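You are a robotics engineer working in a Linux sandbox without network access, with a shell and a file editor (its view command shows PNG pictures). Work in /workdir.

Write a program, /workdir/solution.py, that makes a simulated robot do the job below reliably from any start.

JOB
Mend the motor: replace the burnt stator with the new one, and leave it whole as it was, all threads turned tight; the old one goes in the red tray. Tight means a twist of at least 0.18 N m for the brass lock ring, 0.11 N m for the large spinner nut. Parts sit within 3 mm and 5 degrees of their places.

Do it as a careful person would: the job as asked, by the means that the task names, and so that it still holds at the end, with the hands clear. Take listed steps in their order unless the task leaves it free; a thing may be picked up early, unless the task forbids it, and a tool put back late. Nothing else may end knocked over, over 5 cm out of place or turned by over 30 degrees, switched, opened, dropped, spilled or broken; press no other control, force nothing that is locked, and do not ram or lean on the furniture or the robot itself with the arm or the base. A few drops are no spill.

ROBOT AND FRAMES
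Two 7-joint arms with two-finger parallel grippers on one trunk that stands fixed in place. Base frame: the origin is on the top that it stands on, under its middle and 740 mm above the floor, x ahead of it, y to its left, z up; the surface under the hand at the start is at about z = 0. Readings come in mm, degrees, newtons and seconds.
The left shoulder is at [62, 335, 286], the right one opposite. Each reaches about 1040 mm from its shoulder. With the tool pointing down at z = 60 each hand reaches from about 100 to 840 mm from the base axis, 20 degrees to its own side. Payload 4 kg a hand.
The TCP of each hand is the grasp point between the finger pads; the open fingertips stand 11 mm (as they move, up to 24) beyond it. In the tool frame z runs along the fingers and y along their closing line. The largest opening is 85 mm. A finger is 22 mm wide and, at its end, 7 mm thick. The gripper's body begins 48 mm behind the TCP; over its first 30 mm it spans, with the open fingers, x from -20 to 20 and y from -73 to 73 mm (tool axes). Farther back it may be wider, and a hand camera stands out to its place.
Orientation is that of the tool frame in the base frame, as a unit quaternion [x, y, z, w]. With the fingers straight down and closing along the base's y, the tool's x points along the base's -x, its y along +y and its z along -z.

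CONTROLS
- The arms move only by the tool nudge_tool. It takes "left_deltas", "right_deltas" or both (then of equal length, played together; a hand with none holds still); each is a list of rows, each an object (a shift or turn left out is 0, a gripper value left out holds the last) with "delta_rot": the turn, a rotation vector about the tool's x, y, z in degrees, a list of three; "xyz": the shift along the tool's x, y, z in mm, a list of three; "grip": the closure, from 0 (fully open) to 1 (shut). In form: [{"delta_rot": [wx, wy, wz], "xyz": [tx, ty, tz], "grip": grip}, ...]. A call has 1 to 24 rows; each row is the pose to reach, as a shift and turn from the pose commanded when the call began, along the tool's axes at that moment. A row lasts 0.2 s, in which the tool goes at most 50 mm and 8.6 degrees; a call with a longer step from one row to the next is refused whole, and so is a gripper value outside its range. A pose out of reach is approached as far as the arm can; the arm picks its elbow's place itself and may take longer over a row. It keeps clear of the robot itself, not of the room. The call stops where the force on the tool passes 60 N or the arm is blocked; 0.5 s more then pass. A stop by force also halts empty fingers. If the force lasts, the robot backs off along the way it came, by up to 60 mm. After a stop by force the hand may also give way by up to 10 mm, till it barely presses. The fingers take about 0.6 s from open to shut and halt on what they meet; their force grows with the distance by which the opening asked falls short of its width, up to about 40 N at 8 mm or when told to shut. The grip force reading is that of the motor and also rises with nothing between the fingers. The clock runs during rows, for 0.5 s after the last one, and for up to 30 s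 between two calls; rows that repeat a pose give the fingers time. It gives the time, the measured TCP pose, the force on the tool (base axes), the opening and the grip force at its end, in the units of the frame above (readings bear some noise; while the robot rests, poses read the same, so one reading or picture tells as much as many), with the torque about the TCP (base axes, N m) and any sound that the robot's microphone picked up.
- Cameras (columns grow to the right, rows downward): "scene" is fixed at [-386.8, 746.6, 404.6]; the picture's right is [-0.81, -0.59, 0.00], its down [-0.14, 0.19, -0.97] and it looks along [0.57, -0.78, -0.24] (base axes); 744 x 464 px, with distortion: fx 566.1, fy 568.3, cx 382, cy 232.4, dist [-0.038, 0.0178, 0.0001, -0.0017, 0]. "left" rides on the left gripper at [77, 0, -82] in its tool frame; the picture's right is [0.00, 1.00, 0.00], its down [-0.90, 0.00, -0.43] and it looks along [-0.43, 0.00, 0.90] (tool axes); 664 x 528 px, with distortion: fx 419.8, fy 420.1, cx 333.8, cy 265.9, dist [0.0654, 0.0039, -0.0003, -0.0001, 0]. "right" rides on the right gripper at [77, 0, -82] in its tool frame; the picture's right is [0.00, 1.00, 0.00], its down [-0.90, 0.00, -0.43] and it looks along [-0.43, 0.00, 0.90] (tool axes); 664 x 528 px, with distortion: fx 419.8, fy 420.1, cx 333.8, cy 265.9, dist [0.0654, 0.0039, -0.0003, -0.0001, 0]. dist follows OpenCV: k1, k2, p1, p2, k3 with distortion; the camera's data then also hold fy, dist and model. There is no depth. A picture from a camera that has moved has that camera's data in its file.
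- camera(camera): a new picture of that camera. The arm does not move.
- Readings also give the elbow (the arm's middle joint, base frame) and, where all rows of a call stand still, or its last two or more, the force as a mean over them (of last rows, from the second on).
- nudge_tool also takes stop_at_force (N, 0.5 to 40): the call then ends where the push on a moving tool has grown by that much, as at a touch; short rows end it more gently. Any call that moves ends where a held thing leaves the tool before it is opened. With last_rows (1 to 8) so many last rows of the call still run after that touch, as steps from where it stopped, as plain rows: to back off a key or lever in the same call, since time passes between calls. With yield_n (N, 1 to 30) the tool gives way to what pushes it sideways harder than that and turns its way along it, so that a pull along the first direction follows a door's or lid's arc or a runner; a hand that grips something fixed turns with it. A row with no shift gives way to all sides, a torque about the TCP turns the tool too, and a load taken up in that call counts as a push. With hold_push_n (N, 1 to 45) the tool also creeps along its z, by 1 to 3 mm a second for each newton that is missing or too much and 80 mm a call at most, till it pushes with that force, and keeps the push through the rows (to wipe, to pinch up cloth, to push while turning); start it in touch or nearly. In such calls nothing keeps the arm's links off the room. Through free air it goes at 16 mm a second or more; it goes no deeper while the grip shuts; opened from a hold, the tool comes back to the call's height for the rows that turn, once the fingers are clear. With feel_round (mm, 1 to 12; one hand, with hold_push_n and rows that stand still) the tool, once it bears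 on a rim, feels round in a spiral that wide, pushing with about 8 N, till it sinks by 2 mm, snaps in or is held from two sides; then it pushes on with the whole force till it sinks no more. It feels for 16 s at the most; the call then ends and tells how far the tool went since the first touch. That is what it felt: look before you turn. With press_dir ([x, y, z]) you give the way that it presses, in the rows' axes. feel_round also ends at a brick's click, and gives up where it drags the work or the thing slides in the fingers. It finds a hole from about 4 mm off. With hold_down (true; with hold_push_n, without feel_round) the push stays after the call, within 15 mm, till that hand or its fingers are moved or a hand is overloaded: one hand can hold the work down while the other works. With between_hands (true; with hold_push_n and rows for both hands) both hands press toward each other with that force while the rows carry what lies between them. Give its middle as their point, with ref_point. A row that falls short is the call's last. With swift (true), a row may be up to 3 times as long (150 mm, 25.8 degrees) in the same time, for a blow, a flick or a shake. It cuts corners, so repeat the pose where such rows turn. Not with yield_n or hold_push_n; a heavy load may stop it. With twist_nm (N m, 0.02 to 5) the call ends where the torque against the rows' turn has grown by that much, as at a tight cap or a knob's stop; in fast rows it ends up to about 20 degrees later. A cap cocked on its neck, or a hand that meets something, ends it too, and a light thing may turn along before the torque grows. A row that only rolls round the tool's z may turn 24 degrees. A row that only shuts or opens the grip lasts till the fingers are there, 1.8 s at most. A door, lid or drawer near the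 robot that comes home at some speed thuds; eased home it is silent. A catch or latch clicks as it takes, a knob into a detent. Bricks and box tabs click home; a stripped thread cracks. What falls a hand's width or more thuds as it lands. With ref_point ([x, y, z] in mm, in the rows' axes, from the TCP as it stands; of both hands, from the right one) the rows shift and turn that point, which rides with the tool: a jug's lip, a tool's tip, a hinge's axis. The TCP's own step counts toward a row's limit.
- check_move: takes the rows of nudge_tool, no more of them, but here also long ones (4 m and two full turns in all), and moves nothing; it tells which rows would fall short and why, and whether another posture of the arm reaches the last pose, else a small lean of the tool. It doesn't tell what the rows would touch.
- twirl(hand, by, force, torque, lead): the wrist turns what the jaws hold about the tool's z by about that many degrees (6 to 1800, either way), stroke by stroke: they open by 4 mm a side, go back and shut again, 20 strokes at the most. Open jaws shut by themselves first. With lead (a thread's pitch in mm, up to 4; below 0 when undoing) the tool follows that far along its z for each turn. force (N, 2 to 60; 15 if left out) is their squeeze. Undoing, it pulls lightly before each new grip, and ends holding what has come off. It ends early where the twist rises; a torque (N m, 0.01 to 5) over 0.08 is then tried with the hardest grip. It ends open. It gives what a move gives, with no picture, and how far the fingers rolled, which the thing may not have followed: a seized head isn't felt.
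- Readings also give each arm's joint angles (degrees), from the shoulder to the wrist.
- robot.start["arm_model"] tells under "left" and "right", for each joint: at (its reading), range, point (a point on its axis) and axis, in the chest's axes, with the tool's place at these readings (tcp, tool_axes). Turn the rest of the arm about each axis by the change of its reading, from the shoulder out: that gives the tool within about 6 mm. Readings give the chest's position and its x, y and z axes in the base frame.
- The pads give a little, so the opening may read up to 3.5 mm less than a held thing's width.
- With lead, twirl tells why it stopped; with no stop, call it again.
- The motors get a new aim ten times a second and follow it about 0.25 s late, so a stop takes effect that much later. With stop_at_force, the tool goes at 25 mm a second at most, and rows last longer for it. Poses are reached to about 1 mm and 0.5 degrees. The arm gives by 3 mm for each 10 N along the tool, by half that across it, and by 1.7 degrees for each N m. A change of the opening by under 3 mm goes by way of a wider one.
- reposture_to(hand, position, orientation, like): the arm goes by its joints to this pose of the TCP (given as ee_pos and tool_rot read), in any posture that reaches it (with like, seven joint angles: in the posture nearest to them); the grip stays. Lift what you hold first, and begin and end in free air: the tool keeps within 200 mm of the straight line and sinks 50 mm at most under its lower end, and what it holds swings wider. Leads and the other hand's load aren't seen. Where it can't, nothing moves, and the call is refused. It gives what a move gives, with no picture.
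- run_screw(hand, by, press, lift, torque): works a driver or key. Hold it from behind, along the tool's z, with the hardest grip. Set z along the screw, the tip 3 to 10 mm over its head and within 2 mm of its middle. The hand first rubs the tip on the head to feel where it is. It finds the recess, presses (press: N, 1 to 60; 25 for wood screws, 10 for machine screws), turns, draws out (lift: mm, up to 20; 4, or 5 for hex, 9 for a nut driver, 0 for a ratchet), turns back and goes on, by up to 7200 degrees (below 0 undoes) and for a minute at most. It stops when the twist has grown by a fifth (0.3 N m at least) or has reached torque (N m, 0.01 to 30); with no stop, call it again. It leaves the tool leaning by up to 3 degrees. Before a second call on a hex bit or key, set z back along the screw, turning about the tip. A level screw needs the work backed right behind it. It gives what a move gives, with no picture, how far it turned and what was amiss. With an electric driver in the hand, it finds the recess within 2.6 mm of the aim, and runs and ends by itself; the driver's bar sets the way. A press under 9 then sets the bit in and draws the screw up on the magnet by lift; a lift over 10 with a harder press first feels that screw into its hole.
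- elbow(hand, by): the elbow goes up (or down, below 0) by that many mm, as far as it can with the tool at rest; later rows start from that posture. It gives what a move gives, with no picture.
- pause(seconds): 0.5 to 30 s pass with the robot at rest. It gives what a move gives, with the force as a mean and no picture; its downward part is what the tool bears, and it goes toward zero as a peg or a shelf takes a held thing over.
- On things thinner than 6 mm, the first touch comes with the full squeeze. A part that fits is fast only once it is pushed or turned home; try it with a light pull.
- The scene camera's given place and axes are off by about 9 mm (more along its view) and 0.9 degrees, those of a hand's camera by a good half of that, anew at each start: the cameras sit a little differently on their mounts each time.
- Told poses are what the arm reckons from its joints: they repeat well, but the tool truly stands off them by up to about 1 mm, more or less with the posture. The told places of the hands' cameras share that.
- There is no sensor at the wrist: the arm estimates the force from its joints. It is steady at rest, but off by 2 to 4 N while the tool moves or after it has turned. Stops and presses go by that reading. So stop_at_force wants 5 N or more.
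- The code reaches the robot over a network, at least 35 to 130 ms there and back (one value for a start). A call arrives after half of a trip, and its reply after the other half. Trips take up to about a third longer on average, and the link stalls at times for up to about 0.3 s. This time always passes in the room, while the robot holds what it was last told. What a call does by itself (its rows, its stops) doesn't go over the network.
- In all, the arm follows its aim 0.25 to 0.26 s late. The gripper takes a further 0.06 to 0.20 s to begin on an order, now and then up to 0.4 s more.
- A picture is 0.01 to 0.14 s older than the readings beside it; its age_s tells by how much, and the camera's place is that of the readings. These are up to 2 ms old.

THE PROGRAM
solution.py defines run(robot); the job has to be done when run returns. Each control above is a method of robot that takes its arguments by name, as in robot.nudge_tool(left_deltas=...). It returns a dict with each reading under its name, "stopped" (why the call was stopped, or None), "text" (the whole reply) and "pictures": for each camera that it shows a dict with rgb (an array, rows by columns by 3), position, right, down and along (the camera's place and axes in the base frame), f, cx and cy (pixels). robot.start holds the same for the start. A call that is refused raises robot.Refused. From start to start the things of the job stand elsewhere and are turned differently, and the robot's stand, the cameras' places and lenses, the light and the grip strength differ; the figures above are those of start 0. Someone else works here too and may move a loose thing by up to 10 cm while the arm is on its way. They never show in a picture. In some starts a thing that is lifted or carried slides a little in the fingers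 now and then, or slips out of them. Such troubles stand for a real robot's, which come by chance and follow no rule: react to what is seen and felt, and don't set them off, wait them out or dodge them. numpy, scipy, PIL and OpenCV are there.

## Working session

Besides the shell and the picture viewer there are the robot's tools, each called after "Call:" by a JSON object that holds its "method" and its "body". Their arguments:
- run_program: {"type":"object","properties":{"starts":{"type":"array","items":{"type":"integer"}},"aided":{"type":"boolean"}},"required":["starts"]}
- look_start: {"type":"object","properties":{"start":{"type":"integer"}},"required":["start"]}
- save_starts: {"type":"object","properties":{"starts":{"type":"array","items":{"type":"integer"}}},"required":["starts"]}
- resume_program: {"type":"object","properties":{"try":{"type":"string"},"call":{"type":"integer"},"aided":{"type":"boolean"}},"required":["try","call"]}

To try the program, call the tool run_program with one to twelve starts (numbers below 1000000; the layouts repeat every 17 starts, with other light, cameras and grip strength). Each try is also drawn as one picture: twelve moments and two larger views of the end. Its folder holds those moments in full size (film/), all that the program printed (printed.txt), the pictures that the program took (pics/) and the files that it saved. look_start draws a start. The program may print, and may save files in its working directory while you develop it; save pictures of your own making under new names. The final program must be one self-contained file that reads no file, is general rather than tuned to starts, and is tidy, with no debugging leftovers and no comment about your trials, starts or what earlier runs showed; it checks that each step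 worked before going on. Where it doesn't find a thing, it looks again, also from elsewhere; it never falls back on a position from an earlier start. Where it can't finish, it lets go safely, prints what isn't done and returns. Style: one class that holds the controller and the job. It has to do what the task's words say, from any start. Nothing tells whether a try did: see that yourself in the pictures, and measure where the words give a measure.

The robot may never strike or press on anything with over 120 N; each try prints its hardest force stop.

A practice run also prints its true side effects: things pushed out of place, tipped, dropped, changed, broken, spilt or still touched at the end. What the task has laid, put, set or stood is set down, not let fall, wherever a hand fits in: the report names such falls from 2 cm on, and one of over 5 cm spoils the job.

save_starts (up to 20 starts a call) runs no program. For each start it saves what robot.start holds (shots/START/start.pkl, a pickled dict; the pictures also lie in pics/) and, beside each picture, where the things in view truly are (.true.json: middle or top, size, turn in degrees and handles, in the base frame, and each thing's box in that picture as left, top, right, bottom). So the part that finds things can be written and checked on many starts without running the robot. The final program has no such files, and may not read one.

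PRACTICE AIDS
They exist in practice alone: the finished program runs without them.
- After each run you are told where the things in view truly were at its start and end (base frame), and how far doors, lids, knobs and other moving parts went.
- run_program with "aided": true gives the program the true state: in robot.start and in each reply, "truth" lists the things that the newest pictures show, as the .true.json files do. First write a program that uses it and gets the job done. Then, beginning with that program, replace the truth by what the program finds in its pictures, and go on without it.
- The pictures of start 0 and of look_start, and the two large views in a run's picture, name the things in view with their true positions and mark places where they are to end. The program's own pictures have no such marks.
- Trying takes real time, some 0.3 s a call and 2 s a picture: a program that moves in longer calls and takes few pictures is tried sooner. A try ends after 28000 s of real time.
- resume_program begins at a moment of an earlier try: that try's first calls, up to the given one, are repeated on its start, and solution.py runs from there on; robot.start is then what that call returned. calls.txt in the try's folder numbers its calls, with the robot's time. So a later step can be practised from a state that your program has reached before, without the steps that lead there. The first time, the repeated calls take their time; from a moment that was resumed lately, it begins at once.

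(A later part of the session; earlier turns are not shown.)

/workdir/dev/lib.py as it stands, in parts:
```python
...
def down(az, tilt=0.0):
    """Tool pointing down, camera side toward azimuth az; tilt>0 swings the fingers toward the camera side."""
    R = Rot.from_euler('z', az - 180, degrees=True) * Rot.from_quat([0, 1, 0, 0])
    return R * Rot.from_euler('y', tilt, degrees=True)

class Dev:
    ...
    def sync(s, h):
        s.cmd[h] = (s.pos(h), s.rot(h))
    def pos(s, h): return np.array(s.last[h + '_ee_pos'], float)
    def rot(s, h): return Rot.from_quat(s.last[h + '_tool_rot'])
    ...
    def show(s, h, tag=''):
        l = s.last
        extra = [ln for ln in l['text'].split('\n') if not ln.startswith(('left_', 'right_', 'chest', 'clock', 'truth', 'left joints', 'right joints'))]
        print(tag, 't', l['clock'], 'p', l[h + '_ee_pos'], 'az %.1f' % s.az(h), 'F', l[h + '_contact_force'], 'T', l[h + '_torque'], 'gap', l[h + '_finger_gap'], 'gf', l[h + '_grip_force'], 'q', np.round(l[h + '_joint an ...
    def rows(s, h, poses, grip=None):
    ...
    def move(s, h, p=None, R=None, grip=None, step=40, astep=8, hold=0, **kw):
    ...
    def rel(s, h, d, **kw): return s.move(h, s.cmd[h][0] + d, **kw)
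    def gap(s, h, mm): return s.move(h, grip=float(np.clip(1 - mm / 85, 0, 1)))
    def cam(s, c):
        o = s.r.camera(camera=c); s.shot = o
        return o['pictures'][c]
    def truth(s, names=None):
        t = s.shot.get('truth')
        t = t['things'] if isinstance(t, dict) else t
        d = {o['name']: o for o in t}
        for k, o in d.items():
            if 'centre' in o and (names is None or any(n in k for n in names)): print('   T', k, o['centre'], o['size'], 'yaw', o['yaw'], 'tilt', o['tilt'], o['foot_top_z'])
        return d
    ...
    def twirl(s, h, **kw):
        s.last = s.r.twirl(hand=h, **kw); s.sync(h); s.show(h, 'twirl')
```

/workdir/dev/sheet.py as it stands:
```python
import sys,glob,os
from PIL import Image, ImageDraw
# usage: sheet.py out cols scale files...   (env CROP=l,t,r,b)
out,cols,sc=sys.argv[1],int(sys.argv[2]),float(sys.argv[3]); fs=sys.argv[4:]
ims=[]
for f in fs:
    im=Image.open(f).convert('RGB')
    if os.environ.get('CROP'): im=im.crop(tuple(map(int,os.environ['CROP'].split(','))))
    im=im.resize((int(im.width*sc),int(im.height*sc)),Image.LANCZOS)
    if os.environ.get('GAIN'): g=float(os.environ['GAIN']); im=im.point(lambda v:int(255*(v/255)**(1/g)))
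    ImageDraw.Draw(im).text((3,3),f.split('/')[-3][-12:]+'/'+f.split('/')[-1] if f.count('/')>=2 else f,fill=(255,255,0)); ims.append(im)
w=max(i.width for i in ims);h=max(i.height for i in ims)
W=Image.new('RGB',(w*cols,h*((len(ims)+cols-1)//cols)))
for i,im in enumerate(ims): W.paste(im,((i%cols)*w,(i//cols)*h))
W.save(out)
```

```bash
cd /workdir; python3 - <<'EOF'
s=open('dev/lib.py').read()
s=s.replace("'stop', l['stopped'], extra)","[e[:330] for e in extra if not e.startswith('stopped in')], (l['stopped'] or '')[:110])")
open('dev/lib.py','w').write(s)
EOF
cat > dev/e1.py <<'EOF'
def run(robot):
    d = Dev(robot); h = 'left'
    M = np.array([160, -100, 0.]); N = ['bell', 'prop', 'nut', 'wash']; S = ['ring', 'stator', 'spac', 'white']
    d.move(h, M + [0, 0, 145], down(105), step=6); d.show(h); d.cam(h); d.truth(N)
    d.move(h, [170, 110, 145], down(105), step=25); d.show(h)
    d.move(h, [170, 110, 55], down(105), step=25, hold=2); d.show(h)
    d.move(h, [170, 110, 35], step=2, stop_at_force=6); d.show(h, 'touch'); d.cam(h); d.truth(N)
    d.gap(h, 70); d.show(h)
    d.rel(h, [0, 0, 90], step=25); d.show(h); d.cam(h); d.truth(N)
    d.move(h, M + [0, 0, 135], down(90)); d.show(h); d.cam(h); d.truth()
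    d.move(h, M + [0, 0, 100], down(90), hold=2); d.show(h); d.cam(h)
    d.move(h, M + [0, 0, 100], down(90, -30), hold=2); d.show(h); d.cam(h)
    d.move(h, M + [0, 0, 100], down(90), hold=2); d.show(h)
    d.move(h, M + [0, 0, 105], down(45), hold=2, grip=0.5); d.show(h); d.cam(h); d.cam('scene')
    d.move(h, M + [0, 0, 88], down(45), hold=2, step=5); d.show(h); d.cam(h)
    d.gap(h, 0); d.show(h); d.cam(h)
EOF
cat dev/lib.py dev/e1.py > solution.py
```

```text
(no output)
```

Call:
{"method": "resume_program", "body": {"try": "004_start0", "call": 38, "aided": true}}

```text
start 0: the program ran to its end; ended at 93 s after 23 calls; force stops 0; side effects: ms ring is still touched; picture: runs/005_start0/film.png
truly, at the start (base frame, mm): long propeller middle [160.0, -100.0, 86.0], turned -75.0 degrees; blue washer middle [160.0, -100.0, 93.0], turned -90.0 degrees; rotor bell middle [160.0, -100.0, 71.0], turned -90.0 degrees; large spinner nut middle [160.0, -100.0, 108.0], turned -90.0 degrees; scrap top [395.0, 269.0, 4.0], turned 138.0 degrees; leaflet middle [382.0, -109.0, 133.0], turned -82.0 degrees; red tray middle [395.0, 269.0, 14.0], turned 138.0 degrees
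truly, at the end (base frame, mm): new stator middle [19.0, -188.0, 9.0], turned 93.0 degrees; white spacer collar middle [160.0, -100.0, 60.0], turned -90.0 degrees; long propeller middle [170.0, 110.0, 49.0], turned -75.0 degrees; blue washer middle [170.0, 110.0, 56.0], turned -90.0 degrees; brass lock ring middle [160.0, -100.0, 67.0], turned -90.0 degrees; rotor bell middle [170.0, 109.0, 34.0], turned -90.0 degrees; large spinner nut middle [170.0, 109.0, 71.0], turned -90.0 degrees; burnt stator middle [160.0, -100.0, 48.0], turned -90.0 degrees; scrap top [395.0, 269.0, 4.0], turned 138.0 degrees; leaflet middle [382.0, -109.0, 133.0], turned -82.0 degrees; orange wire reel middle [530.0, -660.0, 25.0], turned -90.0 degrees; red tray middle [395.0, 269.0, 14.0], turned 138.0 degrees
0 tilt 0 [59.0, 82.0]
 t 75.7 p [169.4, 110.1, 45.2] az 104.8 F [1.9, 0.3, -0.8] T [-0.09, 0.33, 0.02] gap 70.0 gf 0.1 q [75, 26, 15, 143, -30, 13, -137] [] 
 t 77.1 p [170.2, 109.9, 135.0] az 104.8 F [0.7, 0.0, -0.9] T [0.0, 0.21, -0.06] gap 70.0 gf 0.0 q [93, 10, 34, 137, -9, 36, -156] [] 
   T long propeller [170.0, 110.0, 49.0] [200.0, 19.0, 9.0] yaw -75.0 tilt 0 [44.0, 53.0]
   T blue washer [170.0, 110.0, 56.0] [23.0, 23.0, 6.0] yaw -90.0 tilt 0 [53.0, 59.0]
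   T rotor bell [170.0, 109.0, 34.0] [49.0, 49.0, 67.0] yaw -90.0 tilt 0 [0.0, 67.0]
   T large spinner nut [170.0, 109.0, 71.0] [22.0, 22.0, 23.0] yaw -90.0 tilt 0 [59.0, 82.0]
 t 79.7 p [161.6, -99.7, 136.3] az 90.4 F [2.1, 0.3, -0.7] T [-0.05, 0.46, -0.01] gap 70.0 gf 0.1 q [94, 30, 25, 103, -16, 50, -152] [] 
   T new stator [19.0, -188.0, 9.0] [40.0, 40.0, 18.0] yaw 93.0 tilt 0 [0.0, 18.0]
   T white spacer collar [160.0, -100.0, 60.0] [25.0, 25.0, 6.0] yaw -90.0 tilt 0 [57.0, 63.0]
   T long propeller [170.0, 110.0, 49.0] [200.0, 19.0, 9.0] yaw -75.0 tilt 0 [44.0, 53.0]
   T blue washer [170.0, 110.0, 56.0] [23.0, 23.0, 6.0] yaw -90.0 tilt 0 [53.0, 59.0]
   T brass lock ring [160.0, -100.0, 67.0] [26.0, 26.0, 9.0] yaw -90.0 tilt 0 [63.0, 72.0]
   T rotor bell [170.0, 109.0, 34.0] [49.0, 49.0, 67.0] yaw -90.0 tilt 0 [0.0, 67.0]
   T large spinner nut [170.0, 109.0, 71.0] [22.0, 22.0, 23.0] yaw -90.0 tilt 0 [59.0, 82.0]
   T burnt stator [160.0, -100.0, 48.0] [40.0, 40.0, 18.0] yaw -90.0 tilt 0 [39.0, 57.0]
   T leaflet [382.0, -109.0, 133.0] [420.0, 193.0, 265.0] yaw -82.0 tilt 0 [0.0, 265.0]
   T orange wire reel [530.0, -660.0, 25.0] [80.0, 80.0, 50.0] yaw -90.0 tilt 0 [0.0, 50.0]
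 t 81.7 p [161.3, -100.3, 100.6] az 90.4 F [2.7, -2.0, 0.4] T [0.25, 0.49, -0.04] gap 70.0 gf 0.0 q [92, 34, 23, 105, -18, 45, -150] [] 
 t 84.1 p [161.7, -99.9, 100.7] az 90.2 F [1.5, 0.9, 0.5] T [-0.17, 0.13, -0.15] gap 70.0 gf 0.1 q [45, 31, -33, 133, -40, -10, -119] [] 
 t 86.6 p [161.1, -100.2, 100.8] az 90.2 F [0.5, -0.5, -1.3] T [-0.04, 0.12, -0.03] gap 70.0 gf 0.0 q [97, 35, 31, 105, -24, 46, -144] [] 
 t 88.8 p [161.5, -100.3, 105.7] az 45.3 F [3.4, -0.2, -1.2] T [-0.01, 0.44, 0.0] gap 43.2 gf 0.0 q [89, 33, 18, 104, -14, 45, -108] [] 
 t 90.8 p [161.4, -100.2, 88.6] az 45.3 F [3.9, 1.0, -0.5] T [-0.29, 0.61, -0.06] gap 43.2 gf 0.1 q [89, 34, 18, 105, -15, 42, -108] [] 
 t 92.5 p [160.4, -99.5, 88.5] az 45.2 F [2.6, 2.7, 0.2] T [-0.17, 0.68, -0.03] gap 26.1 gf 39.7 q [89, 34, 18, 105, -15, 43, -108] []
```

```bash
cd /workdir; D=$(ls -d runs/*|tail -1); echo $D; cat $D/printed.txt | cut -c1-300|head -24; python3 dev/sheet.py pics/z.png 3 0.8 $(ls $D/pics/*_left.png | tail -9)
```

```text
runs/005_start0
 t 68.3 p [160.1, -100.2, 145.0] az 104.8 F [-0.5, -2.3, -1.2] T [0.41, -0.02, -0.14] gap 48.5 gf 39.2 q [95, 30, 27, 102, -17, 52, -166] [] 
   T long propeller [161.0, -101.0, 148.0] [200.0, 19.0, 9.0] yaw -75.0 tilt 0 [143.0, 154.0]
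   T blue washer [161.0, -101.0, 156.0] [23.0, 23.0, 6.0] yaw -90.0 tilt 0 [153.0, 159.0]
   T rotor bell [160.0, -101.0, 133.0] [49.0, 49.0, 67.0] yaw -90.0 tilt 0 [100.0, 167.0]
   T large spinner nut [161.0, -101.0, 170.0] [22.0, 22.0, 23.0] yaw -90.0 tilt 0 [159.0, 182.0]
 t 70.8 p [169.7, 110.1, 144.8] az 104.8 F [-1.3, -1.5, 0.6] T [0.29, -0.19, 0.03] gap 48.5 gf 39.4 q [92, 8, 32, 136, -7, 38, -159] [] 
 t 72.6 p [169.8, 110.2, 55.0] az 104.8 F [-1.7, -1.5, 0.7] T [0.31, -0.29, 0.0] gap 48.5 gf 39.7 q [77, 24, 18, 143, -28, 16, -138] [] 
touch t 74.5 p [169.4, 110.1, 45.2] az 104.8 F [1.7, 1.0, -1.2] T [-0.13, 0.3, 0.03] gap 48.5 gf 40.0 q [75, 26, 15, 143, -30, 13, -137] [] stopped in row 6 (left hand): the force on the tool changed by as much as was asked; the commanded pose now li
   T long propeller [170.0, 110.0, 49.0] [200.0, 19.0, 9.0] yaw -75.0 tilt 0 [44.0, 53.0]
   T blue washer [170.0, 110.0, 56.0] [23.0, 23.0, 6.0] yaw -90.0 tilt 0 [53.0, 59.0]
   T rotor bell [170.0, 109.0, 34.0] [49.0, 49.0, 67.0] yaw -90.0 tilt 0 [0.0, 67.0]
   T large spinner nut [170.0, 109.0, 71.0] [22.0, 22.0, 23.0] yaw -90.0 tilt 0 [59.0, 82.0]
 t 75.7 p [169.4, 110.1, 45.2] az 104.8 F [1.9, 0.3, -0.8] T [-0.09, 0.33, 0.02] gap 70.0 gf 0.1 q [75, 26, 15, 143, -30, 13, -137] [] 
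 t 77.1 p [170.2, 109.9, 135.0] az 104.8 F [0.7, 0.0, -0.9] T [0.0, 0.21, -0.06] gap 70.0 gf 0.0 q [93, 10, 34, 137, -9, 36, -156] [] 
   T long propeller [170.0, 110.0, 49.0] [200.0, 19.0, 9.0] yaw -75.0 tilt 0 [44.0, 53.0]
   T blue washer [170.0, 110.0, 56.0] [23.0, 23.0, 6.0] yaw -90.0 tilt 0 [53.0, 59.0]
   T rotor bell [170.0, 109.0, 34.0] [49.0, 49.0, 67.0] yaw -90.0 tilt 0 [0.0, 67.0]
   T large spinner nut [170.0, 109.0, 71.0] [22.0, 22.0, 23.0] yaw -90.0 tilt 0 [59.0, 82.0]
 t 79.7 p [161.6, -99.7, 136.3] az 90.4 F [2.1, 0.3, -0.7] T [-0.05, 0.46, -0.01] gap 70.0 gf 0.1 q [94, 30, 25, 103, -16, 50, -152] [] 
   T new stator [19.0, -188.0, 9.0] [40.0, 40.0, 18.0] yaw 93.0 tilt 0 [0.0, 18.0]
   T white spacer collar [160.0, -100.0, 60.0] [25.0, 25.0, 6.0] yaw -90.0 tilt 0 [57.0, 63.0]
   T long propeller [170.0, 110.0, 49.0] [200.0, 19.0, 9.0] yaw -75.0 tilt 0 [44.0, 53.0]
   T blue washer [170.0, 110.0, 56.0] [23.0, 23.0, 6.0] yaw -90.0 tilt 0 [53.0, 59.0]
   T brass lock ring [160.0, -100.0, 67.0] [26.0, 26.0, 9.0] yaw -90.0 tilt 0 [63.0, 72.0]
```

View /workdir/pics/z.png

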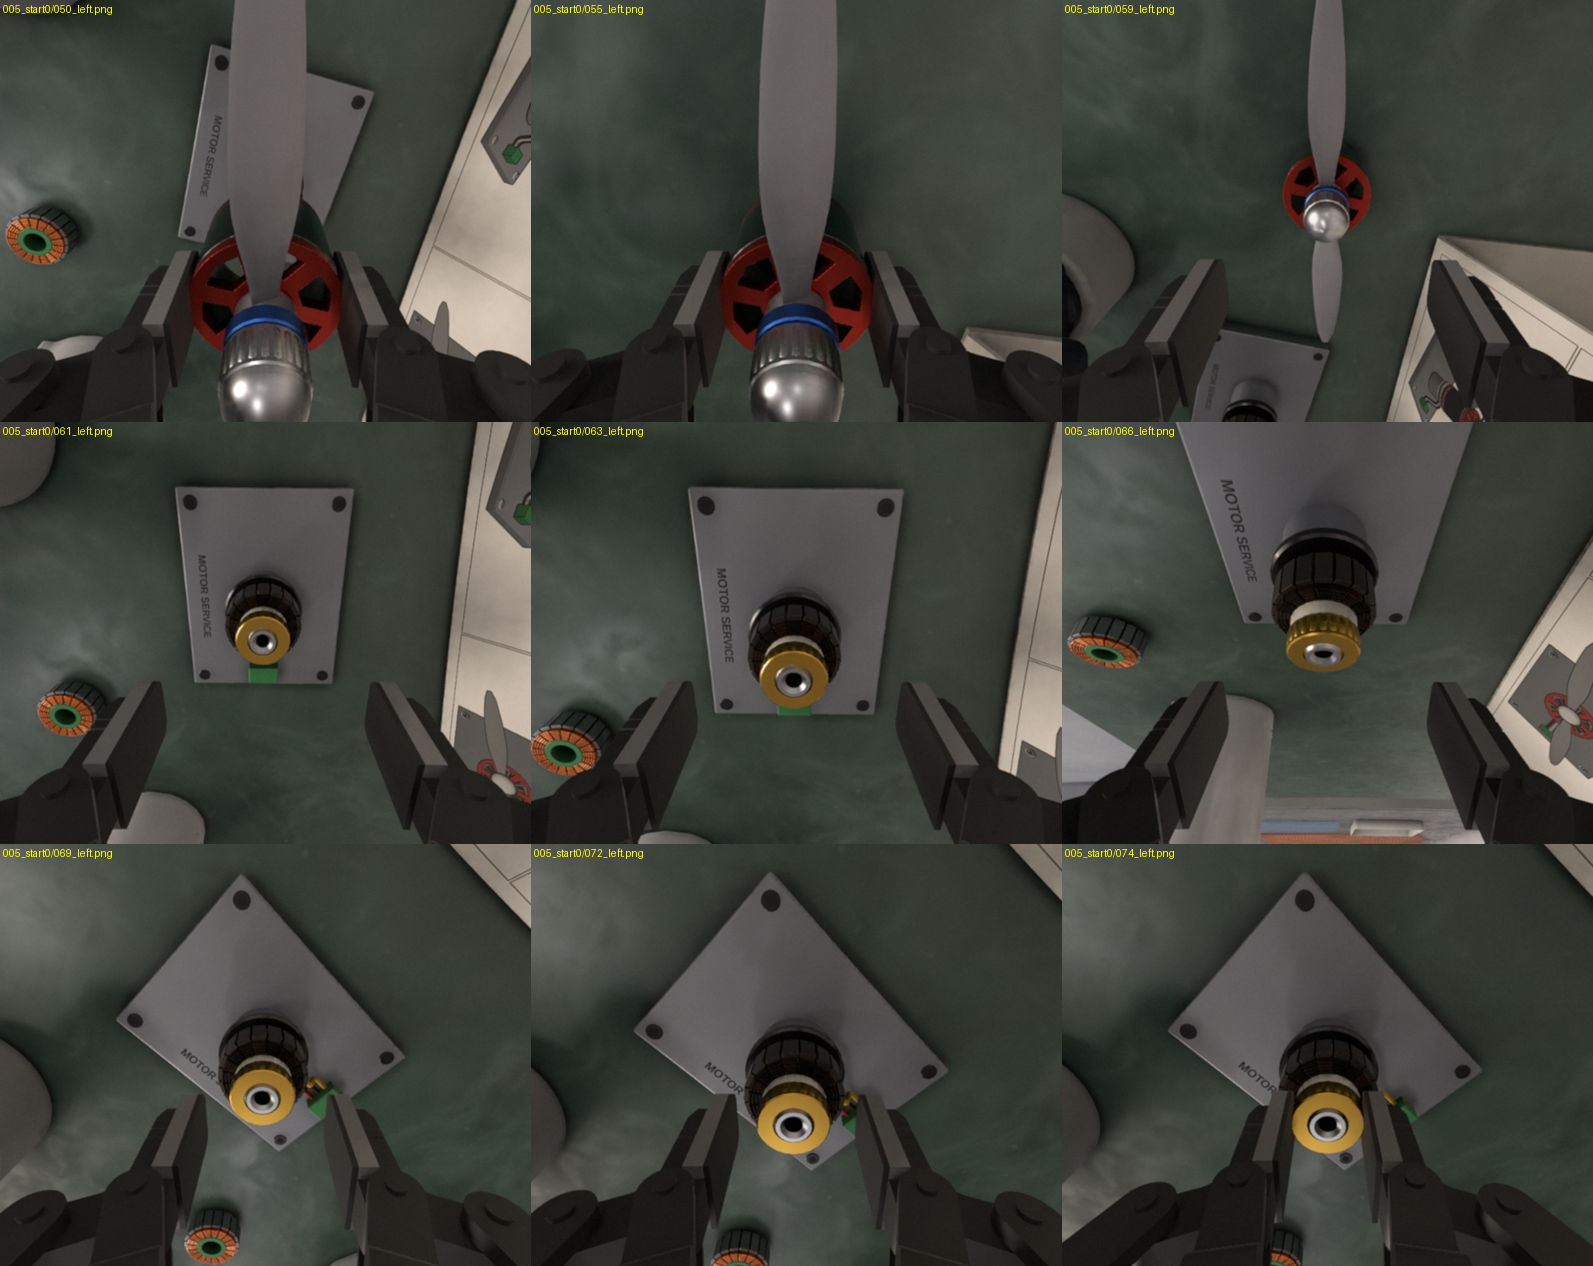

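```bash
cd /workdir; tail -3 runs/005_start0/calls.txt; cat > dev/e1.py <<'EOF'
def run(robot):
    d = Dev(robot); h = 'left'
    M = np.array([160, -100, 0.]); S = ['ring', 'spac']
    for a in (48, 51, 54, 57, 60, 65, 70, 80, 100):
        d.move(h, None, down(a), astep=4, hold=2); d.show(h)
    d.cam(h); d.truth(S)
    z = 88
    for k in range(8):
        d.gap(h, 36)
        d.move(h, M + [0, 0, z], down(-20), astep=8, hold=1)
        d.gap(h, 0); d.show(h, 'shut')
        d.move(h, M + [0, 0, z + .5], down(100), astep=8, hold=2); d.show(h, 'turned'); d.cam(h); T = d.truth(S)
        z = T['brass lock ring']['foot_top_z'][0] + 25
EOF
cat dev/lib.py dev/e1.py > solution.py
```

```text
59 90.8 s camera
60 92.5 s nudge_tool
61 92.6 s camera
```

Call:
{"method": "resume_program", "body": {"try": "005_start0", "call": 60, "aided": true}}

```text
start 0: the program ran to its end; ended at 190 s after 50 calls; force stops 0; side effects: ms ring is still touched; picture: runs/006_start0/film.png
truly, at the start (base frame, mm): long propeller middle [160.0, -100.0, 86.0], turned -75.0 degrees; blue washer middle [160.0, -100.0, 93.0], turned -90.0 degrees; rotor bell middle [160.0, -100.0, 71.0], turned -90.0 degrees; large spinner nut middle [160.0, -100.0, 108.0], turned -90.0 degrees; scrap top [395.0, 269.0, 4.0], turned 138.0 degrees; leaflet middle [382.0, -109.0, 133.0], turned -82.0 degrees; red tray middle [395.0, 269.0, 14.0], turned 138.0 degrees
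truly, at the end (base frame, mm): new stator middle [19.0, -188.0, 9.0], turned 93.0 degrees; white spacer collar middle [160.0, -100.0, 60.0], turned -90.0 degrees; long propeller middle [170.0, 110.0, 49.0], turned -75.0 degrees; blue washer middle [170.0, 110.0, 56.0], turned -90.0 degrees; brass lock ring middle [160.0, -100.0, 70.0], turned -178.0 degrees; rotor bell middle [170.0, 109.0, 34.0], turned -90.0 degrees; large spinner nut middle [170.0, 109.0, 71.0], turned -90.0 degrees; burnt stator middle [160.0, -100.0, 48.0], turned -90.0 degrees; scrap top [395.0, 269.0, 4.0], turned 138.0 degrees; leaflet middle [382.0, -109.0, 133.0], turned -82.0 degrees; orange wire reel middle [530.0, -660.0, 25.0], turned -90.0 degrees; red tray middle [395.0, 269.0, 14.0], turned 138.0 degrees
, -100.0, 60.0] [25.0, 25.0, 6.0] yaw -90.0 tilt 0 [57.0, 63.0]
   T brass lock ring [160.0, -100.0, 69.0] [26.0, 26.0, 9.0] yaw -56.0 tilt 0 [64.0, 73.0]
shut t 142.6 p [160.7, -100.1, 89.5] az -19.8 F [4.1, 1.0, -0.7] T [-0.16, 0.58, -0.15] gap 25.7 gf 39.6 q [76, 34, -1, 105, 1, 40, -58] [] 
turned t 146.8 p [159.7, -99.1, 89.7] az 100.0 F [-0.5, 4.3, 2.1] T [-0.02, 0.36, -0.04] gap 25.7 gf 39.5 q [98, 36, 32, 106, -26, 45, -153] [] 
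   T white spacer collar [160.0, -100.0, 60.0] [25.0, 25.0, 6.0] yaw -90.0 tilt 0 [57.0, 63.0]
   T brass lock ring [160.0, -100.0, 69.0] [26.0, 26.0, 9.0] yaw 65.0 tilt 0 [64.0, 73.0]
shut t 153.4 p [161.2, -100.3, 89.5] az -20.1 F [5.8, 3.7, 0.9] T [-0.25, 0.65, -0.13] gap 26.1 gf 39.4 q [76, 34, -1, 105, 2, 41, -58] [] 
turned t 157.6 p [159.5, -98.7, 89.7] az 100.0 F [1.9, 3.0, -0.4] T [0.2, 0.53, -0.05] gap 25.7 gf 39.8 q [98, 36, 32, 106, -26, 45, -153] [] 
   T white spacer collar [160.0, -100.0, 60.0] [25.0, 25.0, 6.0] yaw -90.0 tilt 0 [57.0, 63.0]
   T brass lock ring [160.0, -100.0, 69.0] [26.0, 26.0, 9.0] yaw -176.0 tilt 0 [65.0, 74.0]
shut t 164.2 p [160.8, -100.3, 90.1] az -19.9 F [4.4, 1.5, 1.1] T [-0.05, 0.64, -0.12] gap 24.1 gf 39.9 q [76, 34, -2, 105, 2, 41, -58] [] 
turned t 168.4 p [159.6, -99.1, 90.4] az 99.8 F [-0.9, 4.3, 0.9] T [-0.1, 0.1, 0.01] gap 24.1 gf 40.2 q [98, 36, 32, 106, -26, 45, -153] [] 
   T white spacer collar [160.0, -100.0, 60.0] [25.0, 25.0, 6.0] yaw -90.0 tilt 0 [57.0, 63.0]
   T brass lock ring [160.0, -100.0, 70.0] [26.0, 26.0, 9.0] yaw -57.0 tilt 0 [65.0, 74.0]
shut t 175.0 p [160.7, -100.1, 90.7] az -19.9 F [3.6, 1.4, -1.3] T [-0.14, 0.44, 0.05] gap 25.7 gf 39.6 q [76, 34, -2, 105, 2, 41, -58] [] 
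turned t 179.2 p [159.6, -99.0, 91.0] az 99.9 F [0.8, 4.7, -0.9] T [-0.12, 0.25, 0.05] gap 25.7 gf 40.2 q [98, 36, 32, 106, -25, 46, -153] [] 
   T white spacer collar [160.0, -100.0, 60.0] [25.0, 25.0, 6.0] yaw -90.0 tilt 0 [57.0, 63.0]
   T brass lock ring [160.0, -100.0, 70.0] [26.0, 26.0, 9.0] yaw 63.0 tilt 0 [65.0, 74.0]
shut t 185.4 p [160.5, -100.4, 89.8] az -20.0 F [3.4, 2.7, 0.3] T [-0.14, 0.34, -0.12] gap 25.7 gf 39.7 q [76, 34, -2, 105, 2, 41, -59] [] 
turned t 189.6 p [159.7, -99.4, 90.2] az 99.8 F [1.9, 3.7, 2.2] T [0.06, 0.55, -0.11] gap 25.7 gf 39.7 q [98, 36, 31, 106, -25, 45, -153] [] 
   T white spacer collar [160.0, -100.0, 60.0] [25.0, 25.0, 6.0] yaw -90.0 tilt 0 [57.0, 63.0]
   T brass lock ring [160.0, -100.0, 70.0] [26.0, 26.0, 9.0] yaw -178.0 tilt 0 [66.0, 75.0]
```

```bash
cd /workdir; D=$(ls -d runs/*|tail -1); echo $D; cat $D/printed.txt | grep -v spacer| cut -c1-200|head -22; CROP=230,220,430,420 python3 dev/sheet.py pics/z.png 5 1.5 $(ls $D/pics/*_left.png | tail -9)
```

```text
runs/006_start0
 t 93.7 p [160.4, -99.5, 88.5] az 48.0 F [4.0, 3.1, -0.6] T [-0.13, 0.84, -0.21] gap 26.1 gf 39.4 q [90, 34, 19, 106, -15, 42, -110] [] 
 t 94.8 p [160.4, -99.5, 88.5] az 50.8 F [2.4, 3.3, -1.7] T [-0.02, 0.86, -0.13] gap 26.1 gf 39.6 q [90, 35, 19, 106, -16, 43, -112] [] 
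 t 96.0 p [160.4, -99.4, 88.5] az 53.7 F [2.3, 3.0, 0.5] T [0.07, 0.74, -0.16] gap 26.1 gf 39.9 q [90, 35, 20, 106, -17, 43, -115] [] 
 t 97.2 p [160.4, -99.4, 88.5] az 56.7 F [2.1, 2.5, -0.4] T [0.07, 0.6, -0.15] gap 26.1 gf 39.7 q [91, 35, 21, 106, -18, 43, -117] [] 
 t 98.4 p [160.2, -99.5, 88.6] az 60.1 F [1.3, 3.3, -1.4] T [0.03, 0.59, -0.13] gap 26.1 gf 40.0 q [92, 35, 22, 106, -18, 43, -120] [] 
 t 99.7 p [160.2, -99.4, 88.6] az 64.7 F [1.3, 3.0, 0.0] T [0.05, 0.66, -0.21] gap 26.1 gf 39.4 q [92, 35, 23, 106, -19, 43, -124] [] 
 t 101.1 p [160.2, -99.3, 88.6] az 70.0 F [0.8, 3.1, -0.6] T [-0.03, 0.41, 0.0] gap 26.1 gf 39.9 q [94, 35, 25, 106, -20, 43, -128] [] 
 t 102.7 p [160.1, -99.4, 88.6] az 80.2 F [0.5, 4.5, -0.8] T [0.11, 0.51, -0.02] gap 26.1 gf 39.3 q [95, 36, 28, 106, -23, 44, -136] [] 
 t 104.8 p [159.9, -99.3, 88.9] az 99.8 F [-1.5, 4.0, -0.6] T [0.16, 0.53, -0.12] gap 26.1 gf 39.6 q [99, 37, 33, 106, -27, 45, -152] [] 
   T brass lock ring [160.0, -100.0, 68.0] [26.0, 26.0, 9.0] yaw -36.0 tilt 0 [63.0, 72.0]
shut t 111.3 p [160.8, -100.2, 88.3] az -19.9 F [5.9, 1.2, -0.8] T [-0.26, 0.81, -0.09] gap 24.1 gf 39.2 q [76, 34, 0, 105, 1, 41, -57] [] 
turned t 115.5 p [159.6, -99.0, 88.4] az 100.0 F [1.5, 3.0, -0.5] T [0.15, 0.53, 0.0] gap 24.1 gf 39.3 q [99, 37, 33, 106, -27, 45, -152] [] 
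   T brass lock ring [160.0, -100.0, 68.0] [26.0, 26.0, 9.0] yaw 77.0 tilt 0 [63.0, 72.0]
shut t 121.7 p [161.0, -100.3, 88.5] az -20.1 F [4.4, 2.5, 1.3] T [-0.13, 0.6, 0.02] gap 25.7 gf 39.8 q [76, 34, -1, 105, 1, 41, -58] [] 
turned t 125.8 p [159.6, -98.6, 88.6] az 100.1 F [-0.2, 4.5, 0.1] T [0.02, 0.33, -0.03] gap 25.7 gf 39.5 q [99, 36, 32, 106, -26, 45, -152] [] 
   T brass lock ring [160.0, -100.0, 68.0] [26.0, 26.0, 9.0] yaw -163.0 tilt 0 [64.0, 73.0]
shut t 132.2 p [161.0, -100.5, 89.3] az -20.0 F [4.6, -0.9, -0.3] T [0.46, 0.5, -0.05] gap 25.7 gf 39.3 q [76, 34, -1, 105, 1, 42, -58] [] 
turned t 136.4 p [159.8, -101.0, 89.5] az 100.2 F [-2.1, 1.8, -2.4] T [0.04, 0.18, 0.02] gap 24.1 gf 39.6 q [98, 36, 32, 106, -26, 45, -153] [] 
   T brass lock ring [160.0, -100.0, 69.0] [26.0, 26.0, 9.0] yaw -56.0 tilt 0 [64.0, 73.0]
shut t 142.6 p [160.7, -100.1, 89.5] az -19.8 F [4.1, 1.0, -0.7] T [-0.16, 0.58, -0.15] gap 25.7 gf 39.6 q [76, 34, -1, 105, 1, 40, -58] [] 
turned t 146.8 p [159.7, -99.1, 89.7] az 100.0 F [-0.5, 4.3, 2.1] T [-0.02, 0.36, -0.04] gap 25.7 gf 39.5 q [98, 36, 32, 106, -26, 45, -153] [] 
   T brass lock ring [160.0, -100.0, 69.0] [26.0, 26.0, 9.0] yaw 65.0 tilt 0 [64.0, 73.0]
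```

View /workdir/pics/z.png

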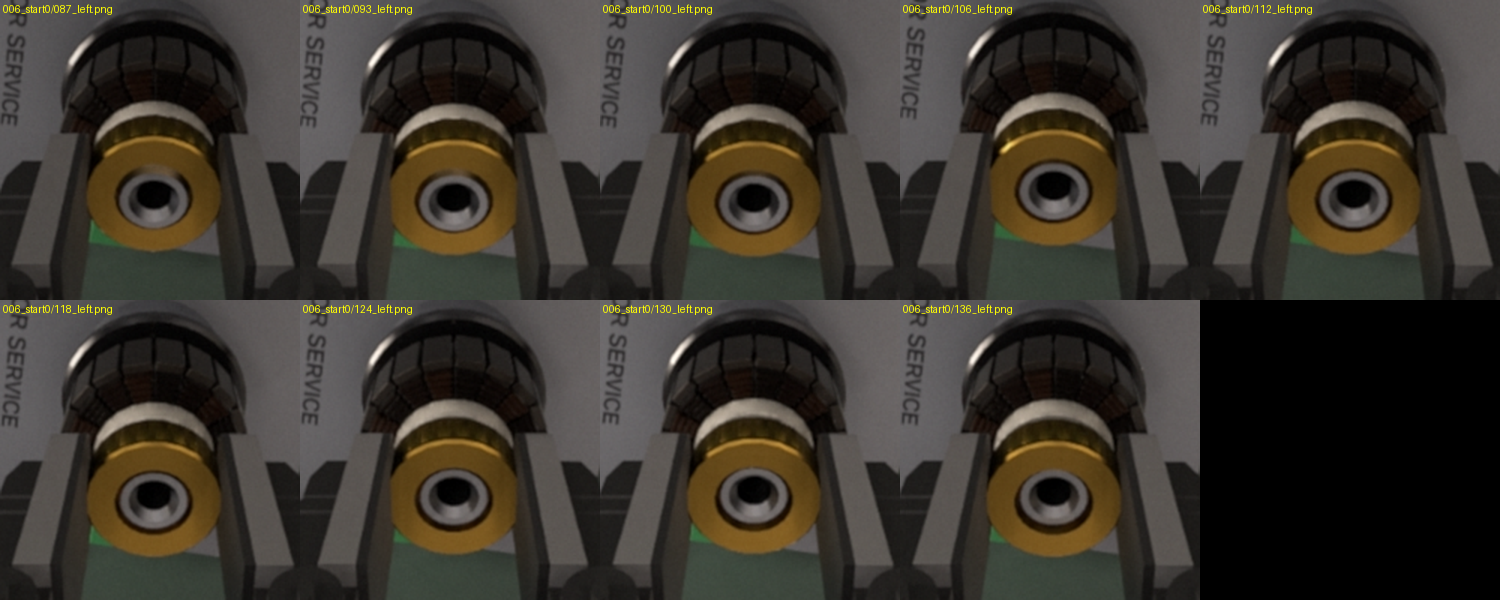

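```bash
cd /workdir; tail -2 runs/006_start0/calls.txt; cat > dev/e1.py <<'EOF'
def run(robot):
    d = Dev(robot); h = 'left'
    M = np.array([160, -100, 0.]); S = ['ring']
    d.gap(h, 36)
    d.move(h, M + [0, 0, 90.5], down(45), astep=8, hold=1); d.show(h)
    for k in range(8):
        d.twirl(h, by=-360, force=30, lead=-1); d.cam(h); d.truth(S)
        if d.last['left_finger_gap'] < 28: break
    print(d.last['text'])
    d.rel(h, [0, 0, 15], step=2, stop_at_force=8); d.show(h); d.cam(h); d.truth(S)
EOF
cat dev/lib.py dev/e1.py > solution.py
```

```text
109 189.6 s nudge_tool
110 189.7 s camera
```

Call:
{"method": "resume_program", "body": {"try": "006_start0", "call": 109, "aided": true}}

```text
start 0: the program ran to its end; ended at 216 s after 6 calls; force stops 0; side effects: ms ring is still touched; picture: runs/007_start0/film.png
truly, at the start (base frame, mm): long propeller middle [160.0, -100.0, 86.0], turned -75.0 degrees; blue washer middle [160.0, -100.0, 93.0], turned -90.0 degrees; rotor bell middle [160.0, -100.0, 71.0], turned -90.0 degrees; large spinner nut middle [160.0, -100.0, 108.0], turned -90.0 degrees; scrap top [395.0, 269.0, 4.0], turned 138.0 degrees; leaflet middle [382.0, -109.0, 133.0], turned -82.0 degrees; red tray middle [395.0, 269.0, 14.0], turned 138.0 degrees
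truly, at the end (base frame, mm): new stator middle [19.0, -188.0, 9.0], turned 93.0 degrees; white spacer collar middle [160.0, -100.0, 60.0], turned -90.0 degrees; long propeller middle [170.0, 110.0, 49.0], turned -75.0 degrees; blue washer middle [170.0, 110.0, 56.0], turned -90.0 degrees; brass lock ring middle [160.0, -100.0, 91.0], turned 71.0 degrees; rotor bell middle [170.0, 109.0, 34.0], turned -90.0 degrees; large spinner nut middle [170.0, 109.0, 71.0], turned -90.0 degrees; burnt stator middle [160.0, -100.0, 48.0], turned -90.0 degrees; scrap top [395.0, 269.0, 4.0], turned 138.0 degrees; leaflet middle [382.0, -109.0, 133.0], turned -82.0 degrees; orange wire reel middle [530.0, -660.0, 25.0], turned -90.0 degrees; red tray middle [395.0, 269.0, 14.0], turned 138.0 degrees
 t 193.2 p [161.5, -101.6, 90.9] az 45.3 F [4.2, -1.9, -1.4] T [0.17, 0.8, 0.14] gap 36.3 gf 0.0 q [88, 34, 16, 105, -13, 42, -110] [] 
twirl t 213.6 p [160.3, -99.4, 96.1] az 115.2 F [-0.3, 0.3, -2.3] T [0.01, 0.0, 0.07] gap 26.1 gf 39.9 q [102, 37, 38, 106, -31, 47, -163] ['fingers rolled: -250.0', 'strokes: 2', 'stopped: it has come off its thread and is still held'] it has come off its thread and is still held
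   T brass lock ring [160.0, -100.0, 75.0] [26.0, 26.0, 9.0] yaw 71.0 tilt 1 [71.0, 80.0]
clock: 213.6
left_ee_pos: [160.3, -99.4, 96.1]
left_tool_rot: [0.536, 0.844, -0.006, 0.001]
left_contact_force: [-0.3, 0.3, -2.3]
left_torque: [0.01, 0.0, 0.07]
left_finger_gap: 26.1
left_grip_force: 39.9
left_joint angles: [102.2, 36.8, 38.5, 106.3, -31.2, 47.3, -162.7]
left_elbow: [13.0, 78.9, 619.9]
right_ee_pos: [330.1, -560.4, 399.6]
right_tool_rot: [0.001, 1.0, 0.0, 0.0]
right_contact_force: [-0.7, -1.5, 0.5]
right_torque: [0.28, -0.09, 0.14]
right_finger_gap: 85.1
right_grip_force: 0.2
right_joint angles: [88.6, -48.5, 59.8, 85.0, 45.9, 115.7, 164.1]
right_elbow: [61.1, -642.2, 569.0]
chest position: [-0.1, -0.2, 285.5]
chest axes: [[1.0, 0.0, 0.0], [0.0, 1.0, 0.0], [0.0, 0.0, 1.0]]
fingers rolled: -250.0
strokes: 2
stopped: it has come off its thread and is still held
 t 215.9 p [160.1, -99.4, 111.8] az 115.2 F [0.4, 0.5, -1.7] T [-0.12, 0.1, -0.09] gap 26.1 gf 40.5 q [103, 35, 40, 106, -30, 49, -164] [] 
   T brass lock ring [160.0, -100.0, 91.0] [26.0, 26.0, 9.0] yaw 71.0 tilt 1 [86.0, 96.0]
```

```bash
cd /workdir; D=$(ls -d runs/*|tail -1); echo $D; tail -12 $D/calls.txt; CROP=230,220,430,420 python3 dev/sheet.py pics/z.png 5 1.5 $(ls $D/pics/*_left.png | tail -5)
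```

```text
runs/007_start0
104 179.2 s nudge_tool
105 179.3 s camera
106 180.3 s nudge_tool
107 184.2 s nudge_tool
108 185.4 s nudge_tool
109 189.6 s nudge_tool
110 191.0 s nudge_tool
111 193.2 s nudge_tool
112 213.6 s twirl
113 213.7 s camera
114 215.9 s nudge_tool
115 216.0 s camera
```

View /workdir/pics/z.png

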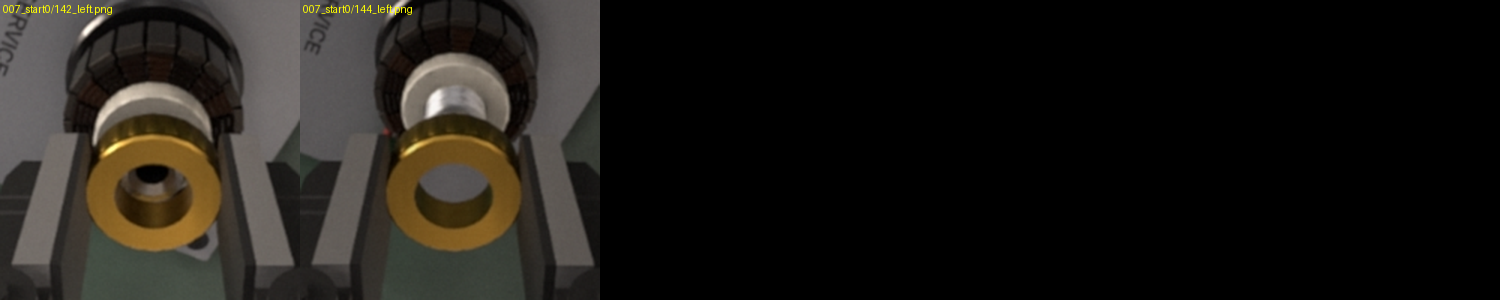

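```bash
cd /workdir; cat >> dev/lib.py <<'EOF'
    def exact(s, h, p, R, **kw):
        s.move(h, p, R, hold=1, **kw)
        for i in range(2):
            if np.linalg.norm(s.pos(h) - p) < 0.5 and (s.rot(h).inv() * R).magnitude() < 0.006: break
            s.sync(h); s.move(h, p, R, hold=1)
        s.show(h, 'exact')
    def place(s, h, xy, z, az, w):
        s.move(h, [xy[0], xy[1], s.cmd[h][0][2]], down(az), step=25)
        s.move(h, [xy[0], xy[1], z + 6], down(az), step=25, hold=1)
        s.move(h, [xy[0], xy[1], z - 6], step=2, stop_at_force=6); s.show(h, 'touch')
        s.gap(h, w + 16); s.rel(h, [0, 0, 40], step=15); s.cam(h)
        s.move(h, [xy[0], xy[1], 125], down(az))
EOF
cat > dev/e1.py <<'EOF'
def run(robot):
    d = Dev(robot); h = 'left'
    M = np.array([160, -100, 0.]); S = ['ring', 'spac', 'stator']
    d.move(h, M + [0, 0, 125], down(60), astep=8, hold=1); d.show(h)
    d.place(h, [245, -100], 25, 60, 26); d.truth(S)
    d.move(h, M + [0, 0, 125], down(60)); d.exact(h, M + [0, 0, 100], down(60)); d.cam(h)
    d.move(h, M + [0, 0, 82], down(60), step=5, hold=1); d.show(h)
    d.gap(h, 0); d.show(h); d.cam(h)
    d.rel(h, [0, 0, 25], step=2, stop_at_force=15); d.show(h); d.cam(h); d.truth(S)
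    d.move(h, M + [0, 0, 125], down(60))
    d.place(h, [245, -30], 25, 60, 25); d.truth(S)
    d.move(h, M + [0, 0, 125], down(60), grip=0.3); d.exact(h, M + [0, 0, 100], down(60)); d.cam(h)
    d.move(h, M + [0, 0, 65], down(60), step=8, hold=1); d.show(h)
    d.gap(h, 0); d.show(h); d.cam(h)
    d.rel(h, [0, 0, 40], step=2, stop_at_force=20); d.show(h); d.cam(h); d.truth(S)
    d.move(h, M + [0, 0, 140], down(60), step=10); d.cam(h)
    d.move(h, [240, 200, 140], down(60), step=30)
    d.place(h, [395, 269], 30, 48, 35); d.truth(S)
    d.move(h, [240, 200, 140], down(60), step=30)
    d.move(h, M + [0, 0, 140], down(60), grip=0.3); d.exact(h, M + [0, 0, 100], down(60)); d.cam(h)
    d.move(h, M + [0, 0, 70], down(60), hold=1); d.cam(h)
    d.move(h, M + [0, 0, 70], down(-30), hold=1); d.cam(h); d.show(h)
    d.move(h, M + [0, 0, 70], down(-100), hold=1); d.cam(h); d.show(h)
    d.move(h, M + [0, 0, 140], down(0), hold=1)
    c = np.array([19, -188, 0.])
    d.move(h, c + [0, 0, 140], down(0), hold=1); d.show(h); d.cam(h)
    d.exact(h, c + [0, 0, 55], down(0)); d.cam(h); d.cam('scene'); d.truth(S)
EOF
cat dev/lib.py dev/e1.py > solution.py
```

```text
(no output)
```

Call:
{"method": "resume_program", "body": {"try": "007_start0", "call": 114, "aided": true}}

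```text
start 0: the program ran to its end; ended at 293 s after 64 calls; force stops 0; side effects: none; picture: runs/008_start0/film.png
truly, at the start (base frame, mm): long propeller middle [160.0, -100.0, 86.0], turned -75.0 degrees; blue washer middle [160.0, -100.0, 93.0], turned -90.0 degrees; rotor bell middle [160.0, -100.0, 71.0], turned -90.0 degrees; large spinner nut middle [160.0, -100.0, 108.0], turned -90.0 degrees; scrap top [395.0, 269.0, 4.0], turned 138.0 degrees; leaflet middle [382.0, -109.0, 133.0], turned -82.0 degrees; red tray middle [395.0, 269.0, 14.0], turned 138.0 degrees
truly, at the end (base frame, mm): new stator middle [19.0, -188.0, 9.0], turned 93.0 degrees; white spacer collar middle [246.0, -30.0, 3.0], turned -90.0 degrees; long propeller middle [170.0, 110.0, 49.0], turned -75.0 degrees; blue washer middle [170.0, 110.0, 56.0], turned -90.0 degrees; brass lock ring middle [245.0, -100.0, 5.0], turned 17.0 degrees; rotor bell middle [170.0, 109.0, 34.0], turned -90.0 degrees; large spinner nut middle [170.0, 109.0, 71.0], turned -90.0 degrees; burnt stator middle [396.0, 269.0, 13.0], turned -102.0 degrees; scrap top [395.0, 269.0, 4.0], turned 138.0 degrees; leaflet middle [382.0, -109.0, 133.0], turned -82.0 degrees; orange wire reel middle [530.0, -660.0, 25.0], turned -90.0 degrees
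0.0, 40.0, 18.0] yaw -90.0 tilt 0 [39.0, 57.0]
exact t 248.9 p [160.9, -100.0, 100.4] az 59.9 F [0.1, 0.3, -1.5] T [-0.05, 0.01, -0.04] gap 60.1 gf 0.0 q [93, 34, 23, 105, -18, 45, -120] [] 
 t 250.7 p [160.6, -99.8, 65.0] az 59.9 F [0.0, 2.3, 0.7] T [-0.12, 0.0, -0.07] gap 60.1 gf 0.1 q [91, 38, 22, 107, -20, 40, -118] [] 
 t 251.9 p [160.3, -99.7, 65.3] az 59.9 F [0.5, 1.9, -0.3] T [-0.1, 0.09, -0.13] gap 39.9 gf 39.6 q [91, 38, 21, 107, -20, 40, -118] [] 
 t 256.6 p [160.6, -99.5, 106.2] az 59.9 F [-0.8, -1.6, -1.9] T [0.03, 0.0, 0.07] gap 39.9 gf 40.0 q [93, 33, 24, 105, -18, 46, -120] [] 
   T new stator [19.0, -188.0, 9.0] [40.0, 40.0, 18.0] yaw 93.0 tilt 0 [0.0, 18.0]
   T white spacer collar [246.0, -30.0, 3.0] [25.0, 25.0, 6.0] yaw -90.0 tilt 0 [0.0, 6.0]
   T brass lock ring [245.0, -100.0, 5.0] [26.0, 26.0, 9.0] yaw 17.0 tilt 0 [0.0, 9.0]
   T burnt stator [161.0, -100.0, 89.0] [40.0, 40.0, 18.0] yaw -90.0 tilt 1 [79.0, 98.0]
touch t 266.5 p [396.6, 269.2, 30.4] az 48.1 F [-0.1, -0.6, 2.8] T [0.15, 0.24, 0.12] gap 39.9 gf 39.8 q [27, 35, 22, 127, -33, 23, -26] [] stopped in row 6 (left hand): the force on the tool changed by as much as was asked; the commanded pose now li
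   T white spacer collar [246.0, -30.0, 3.0] [25.0, 25.0, 6.0] yaw -90.0 tilt 0 [0.0, 6.0]
   T brass lock ring [245.0, -100.0, 5.0] [26.0, 26.0, 9.0] yaw 17.0 tilt 0 [0.0, 9.0]
   T burnt stator [396.0, 269.0, 13.0] [40.0, 40.0, 18.0] yaw -102.0 tilt 0 [4.0, 22.0]
exact t 278.3 p [159.9, -100.4, 100.4] az 59.7 F [0.5, -1.6, 1.9] T [0.32, 0.27, 0.03] gap 60.1 gf 0.1 q [94, 34, 25, 105, -20, 45, -118] [] 
 t 282.6 p [160.0, -100.2, 69.7] az -29.9 F [-1.8, 0.5, 1.0] T [0.11, 0.0, 0.05] gap 60.1 gf 0.1 q [76, 36, -1, 106, 2, 38, -49] [] 
 t 285.3 p [159.7, -100.1, 69.8] az -100.1 F [-1.9, -0.2, 0.3] T [0.18, -0.04, -0.02] gap 60.1 gf 0.0 q [63, 38, -21, 105, 20, 40, 5] [] 
 t 290.5 p [18.1, -188.5, 139.3] az 0.0 F [-0.1, 0.9, 0.7] T [-0.01, 0.05, -0.09] gap 60.1 gf 0.1 q [97, 37, 4, 86, -2, 57, -92] [] 
exact t 292.9 p [18.9, -187.6, 55.0] az 0.0 F [-0.3, -2.4, 1.6] T [0.27, 0.18, -0.05] gap 60.1 gf 0.0 q [96, 45, 3, 90, -3, 46, -92] [] 
   T new stator [19.0, -188.0, 9.0] [40.0, 40.0, 18.0] yaw 93.0 tilt 0 [0.0, 18.0]
   T white spacer collar [246.0, -30.0, 3.0] [25.0, 25.0, 6.0] yaw -90.0 tilt 0 [0.0, 6.0]
   T brass lock ring [245.0, -100.0, 5.0] [26.0, 26.0, 9.0] yaw 17.0 tilt 0 [0.0, 9.0]
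   T burnt stator [396.0, 269.0, 13.0] [40.0, 40.0, 18.0] yaw -102.0 tilt 0 [4.0, 22.0]
```

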